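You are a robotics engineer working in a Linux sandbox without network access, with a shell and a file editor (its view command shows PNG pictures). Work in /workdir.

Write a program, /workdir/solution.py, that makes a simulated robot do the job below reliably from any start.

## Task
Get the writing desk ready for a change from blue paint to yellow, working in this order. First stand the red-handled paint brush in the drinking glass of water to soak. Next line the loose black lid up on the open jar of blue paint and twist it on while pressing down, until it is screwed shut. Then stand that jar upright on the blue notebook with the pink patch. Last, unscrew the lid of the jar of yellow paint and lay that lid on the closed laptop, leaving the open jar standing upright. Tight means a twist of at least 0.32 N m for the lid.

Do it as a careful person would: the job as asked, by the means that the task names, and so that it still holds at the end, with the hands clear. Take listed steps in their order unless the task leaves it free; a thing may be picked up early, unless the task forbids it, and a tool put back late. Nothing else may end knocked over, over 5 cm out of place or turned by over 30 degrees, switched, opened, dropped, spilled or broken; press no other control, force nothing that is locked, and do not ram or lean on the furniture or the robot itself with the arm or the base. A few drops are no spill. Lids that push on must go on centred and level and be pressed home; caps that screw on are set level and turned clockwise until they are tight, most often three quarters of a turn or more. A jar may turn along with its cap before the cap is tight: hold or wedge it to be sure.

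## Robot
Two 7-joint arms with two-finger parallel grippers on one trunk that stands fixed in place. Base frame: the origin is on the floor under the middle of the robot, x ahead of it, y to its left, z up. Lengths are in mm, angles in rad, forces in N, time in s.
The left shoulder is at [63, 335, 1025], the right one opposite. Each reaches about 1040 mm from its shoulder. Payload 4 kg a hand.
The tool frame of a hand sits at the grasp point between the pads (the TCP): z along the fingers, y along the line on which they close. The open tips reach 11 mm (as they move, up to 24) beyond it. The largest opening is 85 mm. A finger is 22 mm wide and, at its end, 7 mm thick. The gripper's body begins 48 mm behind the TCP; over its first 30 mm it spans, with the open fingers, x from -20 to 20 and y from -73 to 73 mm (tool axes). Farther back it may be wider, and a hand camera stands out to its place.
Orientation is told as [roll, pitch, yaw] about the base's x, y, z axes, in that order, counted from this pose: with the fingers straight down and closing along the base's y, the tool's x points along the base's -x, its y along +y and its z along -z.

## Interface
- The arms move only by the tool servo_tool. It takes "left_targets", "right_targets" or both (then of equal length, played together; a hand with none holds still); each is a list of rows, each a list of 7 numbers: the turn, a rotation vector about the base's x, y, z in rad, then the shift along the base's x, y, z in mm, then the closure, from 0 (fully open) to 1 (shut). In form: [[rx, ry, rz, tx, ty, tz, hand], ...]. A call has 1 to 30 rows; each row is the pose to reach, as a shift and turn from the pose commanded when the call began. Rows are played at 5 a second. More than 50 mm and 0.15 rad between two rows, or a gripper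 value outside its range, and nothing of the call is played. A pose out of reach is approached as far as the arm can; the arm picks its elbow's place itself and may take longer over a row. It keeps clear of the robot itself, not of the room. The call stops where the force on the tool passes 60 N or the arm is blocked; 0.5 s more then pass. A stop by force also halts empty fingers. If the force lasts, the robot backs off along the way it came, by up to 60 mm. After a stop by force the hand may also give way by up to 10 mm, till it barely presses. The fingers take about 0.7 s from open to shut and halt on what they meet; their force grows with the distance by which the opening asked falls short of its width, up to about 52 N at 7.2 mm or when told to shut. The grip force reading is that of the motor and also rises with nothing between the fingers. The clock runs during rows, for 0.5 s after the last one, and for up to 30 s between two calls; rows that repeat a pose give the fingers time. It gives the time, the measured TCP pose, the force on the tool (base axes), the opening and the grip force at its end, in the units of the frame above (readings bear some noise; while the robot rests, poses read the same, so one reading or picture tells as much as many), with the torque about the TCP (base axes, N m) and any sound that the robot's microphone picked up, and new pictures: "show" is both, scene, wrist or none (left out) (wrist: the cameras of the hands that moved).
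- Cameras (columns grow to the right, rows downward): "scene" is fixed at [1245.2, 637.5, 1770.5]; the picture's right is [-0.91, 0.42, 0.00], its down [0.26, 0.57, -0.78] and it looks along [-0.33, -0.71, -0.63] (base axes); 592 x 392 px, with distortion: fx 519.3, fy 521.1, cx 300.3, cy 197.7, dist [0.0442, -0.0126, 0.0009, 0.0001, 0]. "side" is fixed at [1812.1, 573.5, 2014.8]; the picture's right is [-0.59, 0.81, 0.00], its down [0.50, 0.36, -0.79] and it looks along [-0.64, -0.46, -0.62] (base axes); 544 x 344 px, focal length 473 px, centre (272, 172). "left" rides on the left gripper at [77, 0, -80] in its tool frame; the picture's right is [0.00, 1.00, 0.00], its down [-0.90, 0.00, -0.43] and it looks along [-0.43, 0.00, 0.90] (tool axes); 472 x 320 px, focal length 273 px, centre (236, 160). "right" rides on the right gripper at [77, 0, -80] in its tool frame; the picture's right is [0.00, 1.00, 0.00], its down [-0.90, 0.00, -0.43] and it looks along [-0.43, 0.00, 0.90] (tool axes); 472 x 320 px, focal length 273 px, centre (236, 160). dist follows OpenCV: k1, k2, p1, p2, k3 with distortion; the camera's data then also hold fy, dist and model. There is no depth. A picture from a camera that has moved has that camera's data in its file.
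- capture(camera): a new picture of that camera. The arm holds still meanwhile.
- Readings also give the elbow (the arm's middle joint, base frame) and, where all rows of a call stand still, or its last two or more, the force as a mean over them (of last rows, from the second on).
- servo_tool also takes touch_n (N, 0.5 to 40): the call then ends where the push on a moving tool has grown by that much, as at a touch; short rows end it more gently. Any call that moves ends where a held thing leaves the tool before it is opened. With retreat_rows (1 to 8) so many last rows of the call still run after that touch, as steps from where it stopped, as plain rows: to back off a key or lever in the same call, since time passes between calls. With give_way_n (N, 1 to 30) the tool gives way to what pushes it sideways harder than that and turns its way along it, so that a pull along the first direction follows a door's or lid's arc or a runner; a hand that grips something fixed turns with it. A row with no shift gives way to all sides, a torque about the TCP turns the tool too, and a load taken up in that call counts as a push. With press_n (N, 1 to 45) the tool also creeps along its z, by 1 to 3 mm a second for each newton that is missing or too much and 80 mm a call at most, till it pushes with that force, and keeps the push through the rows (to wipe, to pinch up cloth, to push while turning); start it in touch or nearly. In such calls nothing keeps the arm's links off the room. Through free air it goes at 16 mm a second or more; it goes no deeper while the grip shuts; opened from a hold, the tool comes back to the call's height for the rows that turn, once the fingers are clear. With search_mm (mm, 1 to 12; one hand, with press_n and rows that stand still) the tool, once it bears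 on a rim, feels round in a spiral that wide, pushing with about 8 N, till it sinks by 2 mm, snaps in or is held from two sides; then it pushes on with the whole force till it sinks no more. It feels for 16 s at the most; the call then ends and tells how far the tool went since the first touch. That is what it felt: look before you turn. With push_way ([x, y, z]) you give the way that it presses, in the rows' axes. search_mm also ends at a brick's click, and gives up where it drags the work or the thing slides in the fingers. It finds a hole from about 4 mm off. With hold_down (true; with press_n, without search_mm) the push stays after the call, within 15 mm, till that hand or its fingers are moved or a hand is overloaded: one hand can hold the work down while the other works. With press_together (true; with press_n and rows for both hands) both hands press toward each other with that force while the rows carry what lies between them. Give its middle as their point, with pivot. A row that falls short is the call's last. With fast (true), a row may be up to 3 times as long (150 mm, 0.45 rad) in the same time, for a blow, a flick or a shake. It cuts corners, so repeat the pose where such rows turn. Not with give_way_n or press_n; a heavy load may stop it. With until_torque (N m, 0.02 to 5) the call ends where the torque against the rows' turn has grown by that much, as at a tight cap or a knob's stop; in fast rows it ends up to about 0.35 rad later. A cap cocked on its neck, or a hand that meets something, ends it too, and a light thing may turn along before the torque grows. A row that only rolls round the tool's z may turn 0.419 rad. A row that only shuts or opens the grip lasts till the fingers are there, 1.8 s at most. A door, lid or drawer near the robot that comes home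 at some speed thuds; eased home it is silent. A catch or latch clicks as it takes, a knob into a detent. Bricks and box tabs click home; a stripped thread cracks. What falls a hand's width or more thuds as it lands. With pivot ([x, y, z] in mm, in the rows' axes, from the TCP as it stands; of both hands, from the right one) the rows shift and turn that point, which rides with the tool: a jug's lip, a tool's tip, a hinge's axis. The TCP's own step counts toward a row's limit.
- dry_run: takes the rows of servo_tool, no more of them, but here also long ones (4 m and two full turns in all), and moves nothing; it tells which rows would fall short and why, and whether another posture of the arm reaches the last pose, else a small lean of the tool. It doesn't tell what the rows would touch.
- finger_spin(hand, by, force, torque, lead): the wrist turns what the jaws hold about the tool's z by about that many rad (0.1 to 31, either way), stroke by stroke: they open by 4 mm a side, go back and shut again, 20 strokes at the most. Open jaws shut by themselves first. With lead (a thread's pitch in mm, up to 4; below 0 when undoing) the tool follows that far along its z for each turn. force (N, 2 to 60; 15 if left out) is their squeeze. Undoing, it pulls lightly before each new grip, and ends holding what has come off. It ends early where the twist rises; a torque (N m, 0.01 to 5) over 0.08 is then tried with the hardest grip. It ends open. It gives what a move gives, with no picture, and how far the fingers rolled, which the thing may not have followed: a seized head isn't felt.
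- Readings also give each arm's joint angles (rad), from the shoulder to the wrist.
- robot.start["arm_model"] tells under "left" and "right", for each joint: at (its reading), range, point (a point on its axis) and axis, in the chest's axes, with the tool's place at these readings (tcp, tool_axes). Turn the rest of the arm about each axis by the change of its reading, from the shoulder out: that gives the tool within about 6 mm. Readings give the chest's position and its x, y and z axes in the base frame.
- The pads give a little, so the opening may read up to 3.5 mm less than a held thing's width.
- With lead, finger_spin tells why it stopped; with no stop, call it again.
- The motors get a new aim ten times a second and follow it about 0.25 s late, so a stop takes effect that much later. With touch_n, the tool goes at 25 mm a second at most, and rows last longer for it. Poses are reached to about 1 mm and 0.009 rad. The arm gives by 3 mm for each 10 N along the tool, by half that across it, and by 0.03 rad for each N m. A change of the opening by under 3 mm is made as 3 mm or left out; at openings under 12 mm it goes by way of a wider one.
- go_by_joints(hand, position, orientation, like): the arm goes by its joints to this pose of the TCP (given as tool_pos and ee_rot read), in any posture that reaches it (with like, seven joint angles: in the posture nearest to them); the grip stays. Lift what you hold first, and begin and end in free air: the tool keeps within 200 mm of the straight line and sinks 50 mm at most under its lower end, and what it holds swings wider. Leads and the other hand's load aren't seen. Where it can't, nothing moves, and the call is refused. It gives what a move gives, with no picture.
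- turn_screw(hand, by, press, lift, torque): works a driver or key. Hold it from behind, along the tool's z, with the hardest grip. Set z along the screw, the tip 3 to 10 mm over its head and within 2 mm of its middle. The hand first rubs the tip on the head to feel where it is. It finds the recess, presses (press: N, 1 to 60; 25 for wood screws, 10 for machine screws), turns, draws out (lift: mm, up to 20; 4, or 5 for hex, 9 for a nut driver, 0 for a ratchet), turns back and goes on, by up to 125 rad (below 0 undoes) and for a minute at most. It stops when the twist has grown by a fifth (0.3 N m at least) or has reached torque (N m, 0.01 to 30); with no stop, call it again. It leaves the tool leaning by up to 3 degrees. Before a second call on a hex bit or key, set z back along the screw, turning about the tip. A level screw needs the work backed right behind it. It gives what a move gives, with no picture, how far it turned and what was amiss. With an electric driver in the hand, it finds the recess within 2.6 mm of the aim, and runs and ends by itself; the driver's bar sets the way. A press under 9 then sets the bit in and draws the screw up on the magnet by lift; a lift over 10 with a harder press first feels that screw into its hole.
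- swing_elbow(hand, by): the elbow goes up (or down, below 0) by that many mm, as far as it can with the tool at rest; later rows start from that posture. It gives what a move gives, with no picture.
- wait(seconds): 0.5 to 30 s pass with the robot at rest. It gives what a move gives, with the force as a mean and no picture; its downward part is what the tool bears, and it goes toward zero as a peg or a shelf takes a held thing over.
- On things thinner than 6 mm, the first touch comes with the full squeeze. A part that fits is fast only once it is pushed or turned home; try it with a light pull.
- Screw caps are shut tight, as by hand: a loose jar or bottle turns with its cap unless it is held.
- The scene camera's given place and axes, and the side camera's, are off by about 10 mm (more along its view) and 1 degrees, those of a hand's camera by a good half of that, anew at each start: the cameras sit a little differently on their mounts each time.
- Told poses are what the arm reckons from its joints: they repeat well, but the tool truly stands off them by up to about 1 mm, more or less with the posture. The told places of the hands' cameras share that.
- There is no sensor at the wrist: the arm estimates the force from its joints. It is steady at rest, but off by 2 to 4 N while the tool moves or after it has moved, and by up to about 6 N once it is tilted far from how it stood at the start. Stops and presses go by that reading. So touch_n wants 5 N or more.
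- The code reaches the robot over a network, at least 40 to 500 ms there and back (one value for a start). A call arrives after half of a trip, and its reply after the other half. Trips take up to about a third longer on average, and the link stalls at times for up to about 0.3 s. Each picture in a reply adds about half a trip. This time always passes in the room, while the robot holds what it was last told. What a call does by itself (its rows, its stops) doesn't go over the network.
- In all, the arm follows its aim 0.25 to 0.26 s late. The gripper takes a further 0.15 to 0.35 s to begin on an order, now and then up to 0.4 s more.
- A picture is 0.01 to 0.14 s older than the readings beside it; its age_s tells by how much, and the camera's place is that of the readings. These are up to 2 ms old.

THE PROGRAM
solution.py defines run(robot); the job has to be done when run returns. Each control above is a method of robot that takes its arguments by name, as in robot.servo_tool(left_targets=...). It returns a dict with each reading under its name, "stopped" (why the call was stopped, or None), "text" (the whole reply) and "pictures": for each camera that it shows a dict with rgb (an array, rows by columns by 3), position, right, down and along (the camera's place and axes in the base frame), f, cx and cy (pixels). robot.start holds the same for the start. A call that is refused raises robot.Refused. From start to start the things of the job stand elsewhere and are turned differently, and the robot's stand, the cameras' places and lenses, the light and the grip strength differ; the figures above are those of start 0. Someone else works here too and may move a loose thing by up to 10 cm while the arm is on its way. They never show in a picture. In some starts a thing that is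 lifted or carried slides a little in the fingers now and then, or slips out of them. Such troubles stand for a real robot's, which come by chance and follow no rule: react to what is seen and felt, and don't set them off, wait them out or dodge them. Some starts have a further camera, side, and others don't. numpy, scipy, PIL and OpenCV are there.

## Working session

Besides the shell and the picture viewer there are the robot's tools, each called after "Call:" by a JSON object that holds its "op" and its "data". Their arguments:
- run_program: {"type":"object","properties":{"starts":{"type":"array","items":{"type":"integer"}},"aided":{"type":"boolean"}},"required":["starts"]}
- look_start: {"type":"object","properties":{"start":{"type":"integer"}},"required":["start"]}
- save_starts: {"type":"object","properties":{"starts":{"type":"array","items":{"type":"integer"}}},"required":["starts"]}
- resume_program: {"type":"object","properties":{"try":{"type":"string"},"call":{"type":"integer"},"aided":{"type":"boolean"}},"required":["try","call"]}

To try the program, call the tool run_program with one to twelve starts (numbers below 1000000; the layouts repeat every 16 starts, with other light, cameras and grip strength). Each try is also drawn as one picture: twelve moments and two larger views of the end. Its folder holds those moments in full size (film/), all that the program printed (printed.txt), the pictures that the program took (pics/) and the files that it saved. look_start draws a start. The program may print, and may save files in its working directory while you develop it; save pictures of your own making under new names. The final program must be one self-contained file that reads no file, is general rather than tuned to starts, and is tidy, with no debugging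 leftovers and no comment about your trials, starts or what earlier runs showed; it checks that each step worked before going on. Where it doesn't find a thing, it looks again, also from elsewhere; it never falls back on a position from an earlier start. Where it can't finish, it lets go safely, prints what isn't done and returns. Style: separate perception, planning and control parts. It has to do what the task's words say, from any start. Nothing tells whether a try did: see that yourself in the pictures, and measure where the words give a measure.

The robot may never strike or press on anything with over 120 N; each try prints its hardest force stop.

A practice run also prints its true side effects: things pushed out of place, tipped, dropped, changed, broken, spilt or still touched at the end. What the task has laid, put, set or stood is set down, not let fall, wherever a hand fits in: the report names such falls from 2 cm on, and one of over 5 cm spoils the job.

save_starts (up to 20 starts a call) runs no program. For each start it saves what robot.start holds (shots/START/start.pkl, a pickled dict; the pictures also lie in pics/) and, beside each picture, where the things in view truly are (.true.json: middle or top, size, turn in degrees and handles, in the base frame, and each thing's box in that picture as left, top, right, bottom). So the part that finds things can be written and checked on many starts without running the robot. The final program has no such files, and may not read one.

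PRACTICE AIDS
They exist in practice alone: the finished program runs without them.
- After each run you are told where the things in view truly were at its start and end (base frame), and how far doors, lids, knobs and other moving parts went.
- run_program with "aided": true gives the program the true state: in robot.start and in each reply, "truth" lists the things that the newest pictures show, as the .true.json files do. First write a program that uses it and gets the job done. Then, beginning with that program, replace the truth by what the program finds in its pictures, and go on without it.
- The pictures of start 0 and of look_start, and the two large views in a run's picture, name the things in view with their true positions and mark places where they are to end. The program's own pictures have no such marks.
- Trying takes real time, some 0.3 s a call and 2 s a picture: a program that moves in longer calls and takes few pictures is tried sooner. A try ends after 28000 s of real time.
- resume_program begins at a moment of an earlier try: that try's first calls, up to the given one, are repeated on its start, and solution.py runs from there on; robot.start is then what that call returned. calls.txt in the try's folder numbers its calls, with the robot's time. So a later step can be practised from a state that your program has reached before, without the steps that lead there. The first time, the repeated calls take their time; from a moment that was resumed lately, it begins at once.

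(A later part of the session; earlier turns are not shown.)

Call:
{"op": "resume_program", "data": {"try": "031_start3026", "call": 125, "aided": true}}

```text
start 3026: the program ran to its end; ended at 286 s after 38 calls; force stops 0; side effects: open jar is still touched; open jar/cap is still touched; picture: runs/039_start3026/film.png
truly, at the start (base frame, mm): paint brush middle [469.0, -532.0, 776.0], turned -135.0 degrees; water glass top [769.0, -486.0, 770.0], turned -90.0 degrees; paint jar middle [740.0, -310.0, 795.0], turned -47.0 degrees; notebook middle [541.0, -541.0, 766.0], turned 138.0 degrees; paint jar middle [785.0, -234.0, 795.0], turned 135.0 degrees; laptop middle [1040.0, -145.0, 766.0], turned -162.0 degrees; desk lamp arm middle [621.0, -737.0, 1034.0], turned to -0.3 degrees (shut -10.0, open 80.0); desk lamp head middle [683.0, -682.0, 1223.0], turned to 0.0 degrees (shut -50.0, open 10.0); potted snake plant middle [375.0, -847.0, 895.0], turned 135.0 degrees; charm drawing middle [567.0, -878.0, 1145.0], turned 171.0 degrees; desk lamp switch middle [598.0, -670.0, 795.0], turned to -0.0 degrees (shut 0.0, open 50.0); charm drawing middle [568.0, -878.0, 1009.0], turned 171.0 degrees; stone middle [305.0, -813.0, 807.0], turned 171.0 degrees; charm drawing middle [566.0, -878.0, 1284.0], turned 171.0 degrees; lid middle [617.0, -388.0, 769.0], turned 133.0 degrees; desk lamp middle [617.0, -695.0, 789.0], turned 135.0 degrees
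truly, at the end (base frame, mm): paint brush middle [780.0, -513.0, 878.0], turned -166.0 degrees; water glass top [769.0, -486.0, 770.0], turned -90.0 degrees; paint jar middle [718.0, -292.0, 795.0], turned -53.0 degrees; notebook middle [541.0, -541.0, 766.0], turned 138.0 degrees; paint jar middle [785.0, -234.0, 795.0], turned 135.0 degrees; laptop middle [1040.0, -145.0, 766.0], turned -162.0 degrees; lid middle [719.0, -292.0, 826.0], turned -133.0 degrees; lid middle [786.0, -234.0, 826.0], turned 135.0 degrees; drinking glass middle [769.0, -486.0, 823.0], turned -90.0 degrees; woven desk mat middle [934.0, -276.0, 761.0], its own corners [[1313.0, -157.0, 761.0], [1058.0, 103.0, 761.0], [558.0, -386.0, 761.0], [812.0, -645.0, 761.0]], 100% lying open; writing desk drawer middle [988.0, -136.0, 669.0], slid to 0.0 (shut 0.0, open 270.0); laptop lid middle [1040.0, -143.0, 775.0], turned to -0.0 degrees (shut 0.0, open 105.0); brush pen middle [926.0, -578.0, 995.0], turned -135.0 degrees; desk tray middle [686.0, -679.0, 783.0], turned 135.0 degrees; glasses case middle [755.0, -691.0, 784.0], turned 139.0 degrees; reminder note middle [997.0, -558.0, 977.0], turned -135.0 degrees
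truly, parts that move: desk lamp arm turns from -10 (shut) to 80 (open) degrees: -0.3 at the start, -0.3 to -0.3 on the way, -0.3 at the end; desk lamp head turns from -50 (shut) to 10 (open) degrees: 0 at the start, 0 to 0 on the way, 0 at the end; desk lamp switch turns from 0 (shut) to 50 (open) degrees: -0 at the start, -0 to -0 on the way, -0 at the end; binder clip jaw turns from 0 (shut) to 30 (open) degrees: -0 at the start, -0 to -0 on the way, -0 at the end; binder clip jaw turns from 0 (shut) to 30 (open) degrees: -0 at the start, -0 to -0 on the way, -0 at the end; binder clip jaw turns from 0 (shut) to 30 (open) degrees: -0 at the start, -0 to -0 on the way, -0 at the end; binder clip jaw turns from 0 (shut) to 30 (open) degrees: -0 at the start, -0 to -0 on the way, -0 at the end; laptop lid turns from 0 (shut) to 105 (open) degrees: -0 at the start, -0 to -0 on the way, -0 at the end
46.5 -0.16 [('paint jar', -49.0), ('lid', -120.0)]
45.7 0.15 [('paint jar', -49.0), ('lid', -121.0)]
44.9 0.41 [('paint jar', -50.0), ('lid', -122.0)]
43.4 0.5 [('paint jar', -50.0), ('lid', -123.0)]
41.9 0.37 [('paint jar', -50.0), ('lid', -125.0)]
40.6 0.48 [('paint jar', -50.0), ('lid', -126.0)]
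39.1 0.41 [('paint jar', -50.0), ('lid', -128.0)]
37.5 0.37 [('paint jar', -50.0), ('lid', -129.0)]
36.7 0.82 [('paint jar', -50.0), ('lid', -130.0)]
35.9 1.11 [('paint jar', -51.0), ('lid', -131.0)]
35.0 1.4 [('paint jar', -52.0), ('lid', -132.0)]
34.0 1.63 [('paint jar', -53.0), ('lid', -133.0)]
32.7 1.79 [('paint jar', -53.0), ('lid', -133.0)]
```

```bash
cd /workdir; wc -l dev/src/*; ls dev runs | head -100
```

```text
  240 dev/src/p1_geometry.py
  444 dev/src/p2_perception.py
  488 dev/src/p3_planning.py
  156 dev/src/p4_control.py
  289 dev/src/p5_skills.py
  150 dev/src/p6_job.py
 1767 total
dev:
X.pkl
_sol.py
build.sh
cases.py
common.py
ds.py
e1.py
e2.py
e3.py
e4.py
e5.py
e6.py
e7.py
ed.py
errs.py
explib.py
he.py
ik.py
lay.py
lib.py
lv.py
mock.py
old_cases.pkl
ov.py
pn.py
sh.py
src
t1.py
t10.py
t11.py
t12.py
t13.py
t14.py
t15.py
t16.py
t17.py
t18.py
t19.py
t2.py
t20.py
t21.py
t22.py
t23.py
t24.py
t25.py
t3.py
t4.py
t5.py
t6.py
t7.py
t8.py
t9.py
tr.sh
trace.py
vant.py
x1.py
x2.py
x3.py
x4.py
x5.py

runs:
002_start0
003_start0
004_start5
005_start7
006_start7
007_start7
008_start0
009_start9
010_start112
010_start131
010_start150
010_start167
010_start186
010_start204
010_start221
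010_start239
011_start9
012_start0
012_start5
013_start0
014_start15
014_start7
015_start15
015_start7
016_start0
016_start15
016_start7
017_start0
017_start15
017_start7
018_start0
019_start0
019_start1
019_start10
019_start11
019_start3
019_start4
```

```bash
cd /workdir/dev/src; cat p4*; cat p5*
```

```text
# ======================================================================================
# Control: moving, gripping, feeling and looking
# ======================================================================================

FINGERS_DOWN = np.diag([-1.0, 1.0, -1.0])  # the tool's axes at zero roll, pitch and yaw
MOST_ROWS = 30
FAST, SLOW, CREEP = 35.0, 12.0, 1.5  # mm a row


class Rig:
    """The robot with its two arms and its latest readings."""

    def __init__(self, robot):
        self.robot, self.readings = robot, dict(robot.start)
        self.left, self.right = Arm(self, "left", 135 * DEG), Arm(self, "right", -30 * DEG)

    def call(self, control, **arguments):
        try:
            reply = getattr(self.robot, control)(**arguments)
        except self.robot.Refused as refusal:
            raise Trouble(f"{control} was refused: {refusal}") from refusal
        self.readings.update(reply)
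        return reply

    def other(self, arm):
        return self.right if arm is self.left else self.left

    def view(self, arm, picture):
        """A picture of this arm's camera, without what the hands hide."""
        other = self.other(arm)
        boxes = corners_of(hand_boxes(arm.opening)[:FINGER_BOXES])
        others = corners_of(np.r_[hand_boxes(other.opening), WRIST_BOXES])
        return View(picture, [*arm.pose.to_base(boxes), *other.pose.to_base(others)], arm.calibration)


class Arm:
    def __init__(self, rig, side, middle_heading):
        self.rig, self.side, self.middle_heading = rig, side, middle_heading
        self.closure, self.calibration = 0.0, None

    def read(self, name):
        return np.array(self.rig.readings[f"{self.side}_{name}"], float)

    @property
    def opening(self):
        return float(self.read("grip_width"))

    @property
    def frame(self):
        return Frame(self.read("tool_pos"), Rotation.from_euler("xyz", self.read("ee_rot")).as_matrix() @ FINGERS_DOWN)

    @property
    def pose(self):
        frame = self.frame
        heading = self.middle_heading + wrapped(heading_of(frame.R[:, 1]) + np.pi / 2 - self.middle_heading)
        return Pose(frame.p, heading, np.arctan2(frame.R[2, 0], -frame.R[2, 2]))

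    def look(self):
        return self.rig.view(self, self.rig.call("capture", camera=self.side)["pictures"][self.side])

    def rows(self, poses):
        here = self.frame
        turns = Rotation.from_matrix(poses.R @ here.R.T).as_rotvec()
        return np.c_[turns, poses.p - here.p, np.full(len(turns), self.closure)].tolist()

    def play(self, rows, **options):
        """Gives the reason for which the rows were stopped, or None."""
        return self.rig.call("servo_tool", **{f"{self.side}_targets": rows}, **options)["stopped"]

    def follow(self, route, step, turn=0.12, **options):
        """Go along the waypoints. Gives the reason of a stop, or None."""
        poses = sampled([self.pose, *route], step, turn)
        for first in range(0, len(poses.p), MOST_ROWS):
            stop = self.play(self.rows(poses[first:first + MOST_ROWS]), **options)
            if stop:
                return stop
        return None

    def move(self, *route, step=SLOW, within=4.0, **options):
        """Go along the waypoints and end within so many mm of the last one."""
        goal = route[-1]
        for waypoints in (route, [goal], [goal]):
            stop = self.follow(waypoints, step, **options)
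            if stop:
                raise Trouble(f"the {self.side} hand was {stop}")
            miss = max(length(self.frame.p - goal.p), 60 * length(self.frame.R - goal.R).max())
            if miss < within:
                return
            if length(self.read("ft_force")) > 15:
                break
        if miss > 4.0:
            raise Trouble(f"the {self.side} hand fell {miss:.0f} mm short")

    def bring(self, *route):
        """Take a load along the waypoints, a short way at a time. Tells whether it stayed put in the fingers."""
        width, poses = self.opening, sampled([self.pose, *route], SLOW, 0.1)
        for first in range(0, len(poses.p), 4):
            part = poses[first:first + 4]
            if self.play(self.rows(part)) or abs(self.opening - width) > 2 or length(self.frame.p - part.p[-1]) > 6:
                return False
        return True

    def approach(self, grip):
        """Go in to a grip along the fingers, so slowly that they would not strike anything hard."""
        self.move(grip.backed(STANDOFF - 15), grip, step=5.0, within=1.5, touch_n=12)

    def jump(self, pose, like):
        """Go by joints, into the posture nearest to the given angles."""
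        angles = Rotation.from_matrix(pose.R @ FINGERS_DOWN).as_euler("xyz")
        self.rig.call("go_by_joints", hand=self.side, position=pose.p.tolist(), orientation=angles.tolist(), like=like)
        self.move(pose)

    def open_to(self, opening):
        self.closure = 1 - opening / FULL_OPENING
        self.play([[0.0] * 6 + [self.closure]] * 2)

    def grasp(self, width, tolerance=3.5):
        """Shut the fingers on something of this width."""
        self.open_to(0.0)
        if abs(self.opening - width) > tolerance:
            raise Trouble(f"the {self.side} hand grips {self.opening:.0f} mm instead of {width:.0f}")

    @property
    def holding(self):
        return self.closure == 1 and self.opening > 2.5

    def creep(self, rise, **options):
        """Go slowly up or down. Tells whether something stopped the hand on the way."""
        held, count = self.holding, min(MOST_ROWS, 1 + int(abs(rise) / CREEP))
        stop = self.play([[0.0] * 5 + [z, self.closure] for z in np.linspace(0, rise, count + 1)[1:].tolist()], **options)
        if held and not self.holding:
            raise Trouble(f"the {self.side} hand lost what it held")
        return stop is not None

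    def touch_down(self, height):
        """Go down until the hand bears on something. Gives how far over the expected height that is.

        A stretched arm feels little of a force, so the last steps go by whether the hand still follows.
        """
        self.creep(height + 3 - self.pose.p[2], touch_n=6)
        aim = self.pose.p[2]
        while self.pose.p[2] - aim < 1.3:
            if aim < height - 22:
                raise Trouble(f"the {self.side} hand felt nothing where it expected to")
            aim = min(aim, self.pose.p[2]) - 1
            self.creep(-1.0)
        self.creep(1.5)
        return self.pose.p[2] - height

    def twist(self, axis, angle, step, **options):
        """Turn about the vertical through a point, following a thread. Tells whether it was stopped."""
        turns = np.linspace(0, angle, 1 + min(MOST_ROWS, int(np.ceil(abs(angle) / step))))[1:]
        poses = self.pose.turned(turns, axis).shifted(THREAD_PITCH * turns[:, None] / (2 * np.pi) * UP)
        return self.play(self.rows(poses), **options) is not None


HUB = Pose([520.0, -355.0, 1030.0], -30 * DEG)  # where the right hand is free to turn
RIGHT_POSTURE = [0.0, 0.35, 0.0, 1.45, 0.0, 1.35, -0.5]  # at the hub, with shoulder and wrist unwound
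LEFT_POSTURE = [0.8, 1.0, 0.3, 1.8, 0.0, -1.0, 2.5]  # with the elbow inward, high over the chair
VANTAGES = (  # the place looked at (along, deep), the hand's heading and tilt, the camera's distance
    [(110, 80, 30, 0, 400), (200, 50, -75, 45, 400), (350, 170, -45, 45, 420), (390, 180, 25, 22, 400),
     (520, 170, 10, 35, 410), (720, 220, 15, 52, 480)],
    [(660, 110, 45, 42, 440), (560, 260, -15, 55, 500), (430, 80, -30, 25, 410), (380, 240, -30, 30, 380),
     (140, 80, -90, 35, 380), (110, 140, 60, 0, 400)])
SEATING_OFFSETS = np.array([(0, 0), (2.5, 0), (-2.5, 0), (0, 2), (0, -2), (6, 0), (-6, 0)])  # along the tool's x and y
TIGHT, SNUG = 0.7, 0.45  # N m; the lid is turned until it stands the first, well over the 0.32 asked


@dataclass
class Load:
    """What the right hand carries: its name, and its foot and outline in the tool's frame."""
    name: str
    foot: np.ndarray
    points: np.ndarray
    origin: Pose = None  # the grip with which it was taken off the desk


class Hands:
    """What the two hands can do together, and what they know of the desk."""

    def __init__(self, robot):
        self.rig = Rig(robot)
        self.left, self.right = self.rig.left, self.rig.right
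        self.world, self.load = World(), None
        self.overview = None  # what the parked left hand saw as the last survey began

    def obstacles(self, arm, *without):
        other = self.rig.other(arm)
        return Obstacles(self.world, without, (other.pose, other.opening))

    def travel(self, arm, goal):
        points = hand_points(round(arm.opening))
        if arm is self.right and self.load:
            obstacles = self.obstacles(arm, self.load.name)
            arm.move(*plan_travel(arm.side, arm.pose, goal, obstacles, points, self.load.points), step=SLOW, turn=0.07)
        else:
            arm.move(*plan_travel(arm.side, arm.pose, goal, self.obstacles(arm), points), step=FAST)

    def get_ready(self):
        """Find the desk, bring both arms into their postures and calibrate the left camera."""
        views = [self.rig.view(arm, self.rig.robot.start["pictures"][arm.side]) for arm in (self.left, self.right)]
        for heading in (-180, -105, -30):
            self.right.move(Pose(HUB.p, heading * DEG), step=FAST)
            if self.world.desk is None:
                views.append(self.right.look())
                self.world.desk = find_desk(views)
        if self.world.desk is None:
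            raise Trouble("the desk is not to be seen")
        park, views = parking_pose(self.world.desk), []
        self.left.jump(park, LEFT_POSTURE)
        for along, rise, turn, tilt in ((-90, 30, 25, 10), (0, 70, 5, 20), (70, 20, -10, 5), (0, 0, 0, 0)):
            self.left.move(Pose(park.p + along * self.world.desk.along + rise * UP, park.heading + turn * DEG,
                                park.tilt + tilt * DEG), step=FAST)
            views.append(self.left.look())
        self.left.calibration = calibrate(views, self.left.frame)

    def stand_back(self):
        """Bring both hands away from the desk, and their arms into their usual postures."""
        self.travel(self.right, HUB)
        joints = self.right.read("joint angles")
        if joints[[1, 5]].min() < 0 or abs(joints[[0, 4]]).max() > 1.5:
            self.right.jump(HUB, RIGHT_POSTURE)
        park = parking_pose(self.world.desk)
        if length(self.left.pose.p - park.p) > 30:
            self.travel(self.left, park)
            self.left.jump(park, LEFT_POSTURE)

    def survey(self, wanted):
        """Look the desk over, from further places if one of the wanted things does not show."""
        self.right.open_to(FULL_OPENING)
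        self.stand_back()
        self.overview, views = self.left.look(), []
        for vantages in VANTAGES:
            for along, deep, heading, tilt, distance in vantages:
                vantage = looking_pose(self.world.desk.point(along, deep), heading * DEG, tilt * DEG, distance)
                self.travel(self.right, vantage)
                views.append(self.right.look())
            if self.right.calibration is None:
                self.right.calibration = calibrate(views, self.right.frame)
                views = [View(view.picture, view.blockers, self.right.calibration) for view in views]
                self.world.desk = find_desk(views) or self.world.desk
            world = find_things(views, self.world)
            missing = [name for name in wanted(world) if getattr(world, name) is None]
            if not missing:
                self.world = world
                return
        raise Trouble("there is no sign of the " + " and the ".join(missing).replace("_", " "))

    def look_again(self, name, radius=8.0):
        """Make sure that a round thing is still in its place, and measure that from nearby."""
        foot = find_again([self.right.look()], self.world, name, radius)
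        if foot is None:
            raise Trouble(f"the {name.replace('_', ' ')} is no longer where it was")
        shift = foot - getattr(self.world, name)
        setattr(self.world, name, foot)
        return shift

    def take(self, name, handle, grip):
        """Take hold of a round thing with the right hand."""
        self.right.open_to(handle.opening)
        self.travel(self.right, grip.backed(STANDOFF))
        grip = grip.shifted(self.look_again(name))
        self.right.approach(grip)
        self.right.grasp(handle.width)
        self.take_up(name, getattr(self.world, name), grip)
        self.right.move(grip.shifted((CRUISING[MAT_Z] - MAT_Z) * UP))

    def take_up(self, name, foot, origin=None):
        """Note that the right hand now holds a round thing."""
        hand = self.right.frame
        self.load = Load(name, hand.to_own(foot), hand.to_own(outline_of(name, foot)), origin)

    def release(self, opening):
        """Open the right hand and draw it back."""
        self.right.open_to(opening)
        self.load = None
        self.right.move(self.right.pose.backed(STANDOFF))

    def carry(self, name, cost_of):
        """Set a round thing down at a place that cost_of rates well. Tells whether there was one."""
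        if self.load:
            setattr(self.world, name, self.right.frame.to_base(self.load.foot))
        carry = plan_carry(self.world, name, cost_of, self.obstacles(self.right, name), self.load and self.right.pose)
        if carry is None:
            return False
        if not self.load:
            self.take(name, carry.handle, carry.grip)
        arrived = self.right.bring(self.right.pose.shifted((carry.route[0].p[2] - self.right.pose.p[2]) * UP), *carry.route[1:])
        foot = self.right.frame.to_base(self.load.foot)
        setattr(self.world, name, at_height(foot, self.world.surface(foot)))
        if self.right.holding:
            self.right.touch_down(self.right.pose.p[2] - foot[2] + self.world.surface(foot))
        self.release(carry.handle.opening)
        if not arrived:
            raise Trouble(f"the {name.replace('_', ' ')} has slipped")
        return True

    def hold_jar(self, name, station):
        """Steady a jar with the left hand, under the eye of the right one, and measure where it then is."""
        self.left.open_to(JAR_OPENING)
        self.travel(self.left, station.hold.backed(STANDOFF))
        self.right.open_to(LID_OPENING)
        self.travel(self.right, neck_grip(getattr(self.world, name), np.mean(station.sweep), station.tilt).backed(STANDOFF))
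        hold = station.hold.shifted(self.look_again(name))
        self.left.move(hold.backed(STANDOFF - 15), hold, within=2.0)
        self.left.grasp(JAR_HANDLES[0].width)
        self.look_again(name)

    def free_jar(self):
        """Open the left hand and draw it back, if it is at a jar."""
        if self.left.closure == 1:
            self.left.open_to(JAR_OPENING)
        if self.left.pose.p[2] < MAT_Z + 60 and self.world.desk.coordinates(self.left.pose.p)[1] > 10:
            self.left.move(self.left.pose.backed(STANDOFF))

    def screw_stroke(self, jar, angle, step, torque):
        """Turn the lid while pressing it down. Gives the angle turned, and whether it stood this torque."""
        start = self.right.pose.heading
        stopped = self.right.twist(jar, angle, step, press_n=10, push_way=(-UP).tolist(), until_torque=torque)
        if not self.right.holding:
            raise Trouble("the lid has left the fingers")
        return start - self.right.pose.heading, stopped

    def seat_lid(self, jar, station):
        """Set the held lid on a jar and turn it until a pull shows its thread to have caught. Gives the angle turned.

        Its height alone does not tell, since it may have slid in the fingers.
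        """
        seated = neck_grip(jar, station.sweep[1], station.tilt).shifted(3 * UP)
        self.travel(self.right, seated.shifted(27 * UP))
        for aside in SEATING_OFFSETS:
            self.right.move(seated.shifted(seated.R[:, :2] @ aside + 18 * UP), within=1.5)
            if self.right.touch_down(seated.p[2]) > 3 or aside.any():
                self.right.play([[0.0] * 6 + [1.0]] * 2, press_n=10, search_mm=6)
            turned, _ = self.screw_stroke(jar, -station.span, 0.08, SNUG)
            self.right.creep(5)
            if self.right.creep(18, touch_n=8):
                return turned
        raise Trouble("the lid does not catch on the jar's thread")

    def regrip_lid(self, jar, heading, tilt, rise):
        """Take the lid on a jar anew, at another heading."""
        self.right.open_to(REGRIP_OPENING)
        self.right.follow([self.right.pose.shifted(5 * UP)], SLOW)
        self.right.move(*neck_grip(jar, np.linspace(self.right.pose.heading, heading, 7)[1:], tilt).shifted(rise * UP),
                        within=2.0)
        self.right.grasp(LID_HANDLE.width)

    def screw_on(self, jar, station, turned):
        """Go on turning the lid clockwise until it is tight."""
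        snug = False
        while turned < 3 * np.pi:
            self.regrip_lid(jar, station.sweep[1], station.tilt, 1.0)
            stroke = (-min(station.span, 0.6), 0.025, TIGHT) if snug else (-station.span, 0.08, SNUG)
            angle, stopped = self.screw_stroke(jar, *stroke)
            turned += angle
            if stopped and snug and turned < 0.5 * np.pi:
                raise Trouble("the lid is stuck askew on the jar")
            if stopped and snug:
                return
            snug = stopped
        raise Trouble("the lid turns without getting tight")

    def unscrew(self, jar, station):
        """Turn the lid counterclockwise until a light pull lifts it off."""
        grip, turned = neck_grip(jar, station.sweep[0], station.tilt), 0.0
        self.travel(self.right, grip.backed(STANDOFF))
        self.right.approach(grip)
        self.right.grasp(LID_HANDLE.width)
        while 0 < turned < 1.4 * np.pi or self.right.creep(18, touch_n=8):
            if turned > 5 * np.pi:
                raise Trouble("the lid does not come off")
            self.regrip_lid(jar, station.sweep[0], station.tilt, min(3.0, THREAD_PITCH * turned / (2 * np.pi)))
            self.right.twist(jar, station.span, 0.08, until_torque=2.0)
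            turned += max(self.right.pose.heading - station.sweep[0], 0.2)
            grip = self.right.pose
        self.take_up("lid", lid_on(jar) + (self.right.pose.p[2] - grip.p[2] + 3) * UP)

    def take_brush(self, place=BRUSH_GRIP, turn=0.0, tilt=0.0):
        """Pick the lying brush up. Gives it in the tool's frame."""
        brush = self.world.brush
        self.right.open_to(BRUSH_OPENING)
        self.travel(self.right, brush_grip(brush.foot, brush.heading, place, turn, tilt).backed(STANDOFF))
        brush = find_brush_again([self.right.look()], brush)
        if brush is None:
            raise Trouble("the brush is no longer where it was")
        grip = brush_grip(brush.foot, brush.heading, place, turn, tilt)
        self.right.approach(grip)
        self.right.grasp(7.0, 4.5)
        self.world.brush = gripped_brush(brush, place, turn)
        held = self.world.brush.mapped(grip.to_own)
        self.load = Load("brush", held.tip, brush_points(held), grip)
        self.right.move(grip.shifted(25 * UP))
        return held

    def fetch_brush(self):
        """Lay a brush that has come to lie awkwardly back on the notebook."""
        how, landing = plan_brush_fetch(self.world, self.obstacles(self.right, "brush"))
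        self.take_brush(*how)
        self.travel(self.right, landing.shifted(25 * UP))
        self.right.touch_down(landing.p[2])
        self.release(BRUSH_OPENING)

    def watch_glass(self):
        """Make sure with the left camera that the glass has stayed in place since the survey."""
        view = self.left.look()
        if glass_change(self.overview, view, self.world.glass) > 0.12:
            raise Trouble("the glass is no longer where it was")
        return view

    def stand_brush(self, lean, held):
        """Let the held brush down into the glass, and let go of it there."""
        glass = self.world.glass
        self.travel(self.right, soaking_pose(glass, max(lean, -15 * DEG), held).shifted(BRUSH_HOVER * UP))
        held = find_held_brush(self.watch_glass(), self.right.frame, held)
        if held is None:
            raise Trouble("the brush is not to be seen in the hand")
        goal = soaking_pose(glass, lean, held)
        self.right.move(goal.shifted(BRUSH_HOVER * UP))
        try:
            if self.right.follow([goal], 5.0, touch_n=7) and self.right.pose.p[2] > goal.p[2] + 30:
                raise Trouble("the brush does not go into the glass")
            self.watch_glass()
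        except Trouble:
            self.right.move(goal.shifted(BRUSH_HOVER * UP))
            raise
        self.world.brush = held.mapped(self.right.frame.to_base)
        self.release(BRUSH_OPENING)

    def let_go(self):
        """Set down what the right hand carries and draw both hands clear."""
        if self.load and self.right.holding and self.load.origin is None:
            self.free_jar()
            self.carry("lid", lambda feet: regrip_costs(self.world, feet))
        elif self.load and self.right.holding:
            origin = self.load.origin
            if apart(self.right.pose.p, origin.p) > 8:
                self.travel(self.right, origin.shifted(30 * UP))
            self.right.touch_down(origin.p[2])
        if self.right.pose.p[2] < MAT_Z + 200:
            self.release(min(FULL_OPENING, self.right.opening + 16) if self.right.holding else max(self.right.opening, 20))
        self.load = None
        self.free_jar()
```

```bash
cd /workdir/dev/src; cat p6*; cat p1*
```

```text
# ======================================================================================
# The job
# ======================================================================================

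class Job:
    ROUNDS = 16  # of looking and acting; five or six do when all goes well

    def __init__(self, robot):
        self.hands = Hands(robot)
        self.lid_tight = self.lid_laid = self.glass_shifted = False
        self.steps = [("stand the brush in the glass", self.brush_soaks, self.soak_brush),
                      ("screw the lid onto the blue jar", lambda: self.lid_tight, self.close_blue_jar),
                      ("stand the blue jar on the notebook", self.jar_on_notebook, self.shelve_blue_jar),
                      ("lay the yellow jar's lid on the laptop", self.yellow_jar_open, self.open_yellow_jar)]

    @property
    def world(self):
        return self.hands.world

    def brush_soaks(self):
        return self.world.brush is not None and self.world.brush.standing

    def jar_on_notebook(self):
        return self.lid_tight and self.world.notebook.inset(self.world.blue_jar) > JAR_RADIUS

    def yellow_jar_open(self):
        """A lid that was felt to land on the laptop counts as there unless it shows elsewhere."""
        world = self.world
        return (self.lid_tight and "yellow_jar" not in world.capped
                and (self.lid_laid if world.lid is None else world.laptop.inset(world.lid) > 0))

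    def wanted(self, world):
        """The things that have to show on the desk."""
        jar = "yellow_jar" if self.lid_tight else "blue_jar"
        loose = ["lid"] if jar not in world.capped and not self.lid_laid else []
        return ["notebook", "laptop", "brush", "glass", "blue_jar", "yellow_jar", *loose]

    def find_station(self, name, tilts):
        """Make room, as far as needed, for both hands to work on a jar."""
        def fetched():
            return plan_station(self.world, name, tilts) or (
                self.hands.carry(name, lambda feet: station_costs(self.world, name, tilts, feet))
                and plan_station(self.world, name, tilts))

        station = fetched()
        if not station and self.world.lid is not None and self.world.notebook.inset(self.world.lid) < 0:
            station = self.hands.carry("lid", lambda feet: parking_costs(self.world, feet)) and fetched()
        if not station and not self.brush_soaks() and not self.glass_shifted:
            self.glass_shifted = self.hands.carry("glass", lambda feet: glass_costs(self.world, name, feet))
            station = self.glass_shifted and fetched()
        if not station:
            raise Trouble(f"there is no room to work on the {name.replace('_', ' ')}")
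        return station

    def soak_brush(self):
        """The blue jar is made accessible first, since the standing brush may bar the way to it."""
        hands, brush = self.hands, self.world.brush
        grip = brush_grip(brush.foot, brush.heading)
        if brush_room(hands.obstacles(hands.right, "brush"), grip) < 0:
            hands.fetch_brush()
        elif not self.lid_tight and not plan_station(self.world, "blue_jar", [0.0]):
            self.find_station("blue_jar", [0.0])
        else:
            lean = plan_lean(self.world, brush.mapped(grip.to_own), hands.obstacles(hands.right, "brush", "glass"))
            hands.stand_brush(lean, hands.take_brush())

    def close_blue_jar(self):
        hands, station = self.hands, self.find_station("blue_jar", [0.0])
        hands.hold_jar("blue_jar", station)
        jar = self.world.blue_jar
        if "blue_jar" in self.world.capped:
            hands.unscrew(jar, station)
        else:
            grips = free_grips(UPRIGHT_LID_HANDLE, self.world.lid, hands.obstacles(hands.right, "lid"))
            if not grips:
                raise Trouble("there is no room to take the lid")
            hands.take("lid", LID_HANDLE, grips[0])
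        turned = hands.seat_lid(jar, station)
        hands.load, self.world.lid, self.world.capped = None, None, self.world.capped | {"blue_jar"}
        hands.screw_on(jar, station, turned)
        self.lid_tight = True
        hands.release(LID_OPENING)
        hands.free_jar()

    def shelve_blue_jar(self):
        if not self.hands.carry("blue_jar", lambda feet: slab_costs(self.world.notebook, feet)):
            raise Trouble("there is no way for the blue jar to the notebook")

    def open_yellow_jar(self):
        hands = self.hands
        if "yellow_jar" in self.world.capped:
            enough = tilt_for_laptop(self.world)
            station = self.find_station("yellow_jar", sorted(np.arange(0, 37, 6) * DEG, key=lambda tilt: (tilt < enough, tilt)))
            hands.hold_jar("yellow_jar", station)
            hands.unscrew(self.world.yellow_jar, station)
            self.world.capped -= {"yellow_jar"}
            hands.free_jar()

        def lay_lid():
            return hands.carry("lid", lambda feet: slab_costs(self.world.laptop, feet))

        if not (lay_lid() or hands.carry("lid", lambda feet: regrip_costs(self.world, feet)) and lay_lid()):
            raise Trouble("there is no way for the lid to the laptop")
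        self.lid_laid = True

    def undone(self):
        return [(words, action) for words, done, action in self.steps if not done()]

    def give_up(self, trouble):
        print(f"Stopping: {trouble}.")
        try:
            self.hands.let_go()
        except Trouble as further:
            print(f"The hands are not clear: {further}.")
        print("Not done: " + "; ".join(words for words, _ in self.undone()) + ".")

    def look_round(self):
        """Survey the desk; once more if something is missing, since it may have been on the move."""
        try:
            self.hands.survey(self.wanted)
        except Trouble as trouble:
            print(f"While looking the desk over: {trouble}.")
            self.hands.let_go()
            self.hands.survey(self.wanted)

    def work(self):
        """Look the desk over and do the first step that is not done, until none is left."""
        self.hands.get_ready()
        for _ in range(self.ROUNDS):
            self.look_round()
            if not self.undone():
                return
            words, action = self.undone()[0]
            try:
                action()
            except Trouble as trouble:
                print(f"While trying to {words}: {trouble}.")
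                self.hands.let_go()
        raise Trouble("too many attempts have failed")


def run(robot):
    job = Job(robot)
    try:
        job.work()
        print("All steps are done.")
    except Trouble as trouble:
        job.give_up(trouble)
"""Change a writing desk over from blue paint to yellow.

The right hand fetches, sets down and twists; the left hand steadies a jar near the desk's
front edge and lends its camera. The parts below are: geometry, perception, planning, control
and the job itself. Lengths are in mm and angles in rad, in the robot's base frame.
"""
import copy
import itertools
from dataclasses import dataclass, replace
from functools import cached_property, lru_cache

import cv2
import numpy as np
from scipy import ndimage, optimize, sparse
from scipy.sparse.csgraph import dijkstra
from scipy.spatial.transform import Rotation

# ======================================================================================
# Geometry: sizes of the things, poses and the desk's frame
# ======================================================================================

DEG = np.pi / 180
UP = np.array([0.0, 0.0, 1.0])

DESK_Z, MAT_Z, NOTEBOOK_Z, LAPTOP_Z = 760.0, 761.0, 772.0, 778.0  # heights of the tops
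NOTEBOOK_SIZE, LAPTOP_SIZE = (200.0, 170.0), (310.0, 220.0)
LID_RADIUS, LID_HEIGHT, THREAD_PITCH = 25.5, 14.3, 4.0
JAR_RADIUS, JAR_HEIGHT, CAPPED_HEIGHT = 30.0, 68.0, 72.0
GLASS_RADIUS, GLASS_HEIGHT, GLASS_FLOOR = 42.0, 125.0, 9.0
BRUSH_LENGTH, BRUSH_RADIUS = 240.0, 4.2
FULL_OPENING = 85.0


class Trouble(Exception):
    """A step did not go as planned and has to be looked at afresh."""


def unit(vector):
    return vector / np.linalg.norm(vector, axis=-1, keepdims=True)


def length(vector):
    return np.linalg.norm(vector, axis=-1)


def level(heading):
    """The horizontal unit vector(s) of the given heading(s)."""
    heading = np.asarray(heading, float)
    return np.stack([np.cos(heading), np.sin(heading), np.zeros_like(heading)], -1)


def heading_of(vector):
    return np.arctan2(vector[..., 1], vector[..., 0])


def wrapped(angle):
    return (angle + np.pi) % (2 * np.pi) - np.pi


def at_height(point, z):
    point = np.array(point, float)
    point[..., 2] = z
    return point


def apart(a, b):
    """Horizontal distance."""
    return length((a - b)[..., :2])


class Frame:
    """One frame, or an array of them: origin p and axes R (as columns)."""

    def __init__(self, p, R):
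        self.p, self.R = np.asarray(p, float), R

    def to_base(self, points):
        return points @ np.swapaxes(self.R, -1, -2) + (self.p[..., None, :] if self.p.ndim > 1 else self.p)

    def to_own(self, points):
        return (points - self.p) @ self.R


class Pose(Frame):
    """Tool poses: the camera's side faces a heading, and the fingers tilt from straight down toward it."""

    def __init__(self, p, heading, tilt=0.0):
        shape = np.broadcast_shapes(np.shape(p)[:-1], np.shape(heading), np.shape(tilt))
        self.heading, self.tilt = np.broadcast_to(heading, shape), np.broadcast_to(tilt, shape)
        ahead, cos, sin = level(self.heading), np.cos(self.tilt)[..., None], np.sin(self.tilt)[..., None]
        x, z = cos * ahead + sin * UP, sin * ahead - cos * UP
        super().__init__(np.broadcast_to(p, shape + (3,)), np.stack([x, np.cross(z, x), z], -1))

    def __getitem__(self, index):
        return Pose(self.p[index], self.heading[index], self.tilt[index])

    @property
    def knot(self):
        """Place, heading and tilt as five numbers."""
        return np.concatenate([self.p, self.heading[..., None], self.tilt[..., None]], -1)

    def shifted(self, shift):
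        return Pose(self.p + shift, self.heading, self.tilt)

    def backed(self, distance):
        """Drawn back along the fingers."""
        return self.shifted(-np.asarray(distance)[..., None] * self.R[..., 2])

    def turned(self, angle, pivot):
        """Turned about the vertical through the pivot."""
        arm = self.p - pivot
        swung = length(arm[..., :2])[..., None] * level(heading_of(arm) + angle)
        return Pose(pivot + swung + arm * UP, self.heading + angle, self.tilt)


def pose_at(knots):
    return Pose(knots[..., :3], knots[..., 3], knots[..., 4])


def sampled(route, step, turn):
    """Poses along the straight legs of a route, without its first one."""
    knots, legs = [pose.knot for pose in route], []
    for a, b in zip(knots, knots[1:]):
        count = int(np.ceil(max(length((b - a)[:3]) / step, length((b - a)[3:]) / turn, 0.5)))
        legs.append(np.linspace(a, b, count + 1)[1:])
    return pose_at(np.concatenate(legs))


@dataclass
class Desk:
    """The desk's frame: from its front corner at the window, along the front edge and in depth."""
    corner: np.ndarray
    inward: float  # heading from the front edge to the wall

    @property
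    def along(self):
        return level(self.inward + np.pi / 2)

    def point(self, along, deep, z=MAT_Z):
        along, deep = np.asarray(along, float)[..., None], np.asarray(deep, float)[..., None]
        return at_height(self.corner + along * self.along + deep * level(self.inward), z)

    def coordinates(self, point):
        return (point - self.corner) @ self.along, (point - self.corner) @ level(self.inward)

    def grid(self, along, deep, step, z=MAT_Z):
        return self.point(*np.meshgrid(np.arange(*along, step), np.arange(*deep, step), indexing="ij"), z)


@dataclass
class Slab:
    """A flat rectangular thing: the middle of its top, the heading of its long side, its size."""
    top: np.ndarray
    heading: float
    size: tuple

    def inset(self, point):
        """How far inside the outline a point lies."""
        offset = point - self.top
        return np.minimum(self.size[0] / 2 - abs(offset @ level(self.heading)),
                          self.size[1] / 2 - abs(offset @ level(self.heading + np.pi / 2)))


@dataclass
class Brush:
    tip: np.ndarray  # the end of the bristles
    end: np.ndarray  # the end of the handle

    @property
    def axis(self):
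        return unit(self.end - self.tip)

    @property
    def heading(self):
        return heading_of(self.axis)

    @property
    def foot(self):
        """The point under the middle of a brush that lies."""
        return self.at(BRUSH_LENGTH / 2) - BRUSH_RADIUS * UP

    @property
    def standing(self):
        return self.axis[2] > 0.5

    def at(self, distances):
        """Points so far from the tip."""
        return self.tip + np.asarray(distances, float)[..., None] * self.axis

    def mapped(self, change):
        """The same brush in other coordinates."""
        return Brush(*change(np.array([self.tip, self.end])))


@dataclass
class World:
    """Where things were last seen. Round things are given by the middle of their foot."""
    desk: Desk = None
    notebook: Slab = None
    laptop: Slab = None
    brush: Brush = None
    glass: np.ndarray = None
    blue_jar: np.ndarray = None
    yellow_jar: np.ndarray = None
    lid: np.ndarray = None  # the lid that lies loose
    capped: frozenset = frozenset()  # the names of the jars that have a lid on
    doubt: float = 0.0  # by so much more the places may be off, where they are only foreseen

    def surface(self, point):
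        """The height of what a thing rests on at this place."""
        z = np.full(np.shape(point)[:-1], MAT_Z)
        for slab in (self.notebook, self.laptop):
            if slab is not None:
                z = np.where(slab.inset(point) > 0, slab.top[2], z)
        return z


FINGER_BOXES = 7  # so many of a hand's boxes, from the first, are fingers and palm
WRIST_BOXES = np.array([[(-40, -40, -200), (40, 40, -95)], [(-50, -50, -370), (50, 50, -200)]], float)


def tip_reach(opening):
    """How far the finger tips stand beyond the tool's point at this opening."""
    return np.sqrt(57.0 ** 2 - (opening / 2 - 4.9) ** 2) - 32.5


def hand_boxes(opening):
    """The hand's outline as boxes (low corner, high corner) in the tool's frame, fingers first."""
    tip, half, knuckle = tip_reach(opening), opening / 2, 58.0 + 0.22 * opening
    fingers = [((-11, half, tip - 10), (11, half + 7, tip)),
               ((-11, half, tip - 41), (11, half + 13, tip - 10)),
               ((-17, min(half, 30), -100), (17, knuckle, tip - 41))]
    mirrored = [((a[0], -b[1], a[2]), (b[0], -a[1], b[2])) for a, b in fingers]
    body = [((-20, -30, -95), (20, 30, -48)),  # palm
            ((-62, -18, -132), (-36, 18, -80)),  # connector
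            ((66, -17, -125), (102, 17, -86)),  # camera
            ((38, -6, -135), (66, 6, -108)),  # its stalk
            ((38, -46, -200), (88, 46, -138))]  # wrist module
    return np.array(fingers + mirrored + body, float)
```

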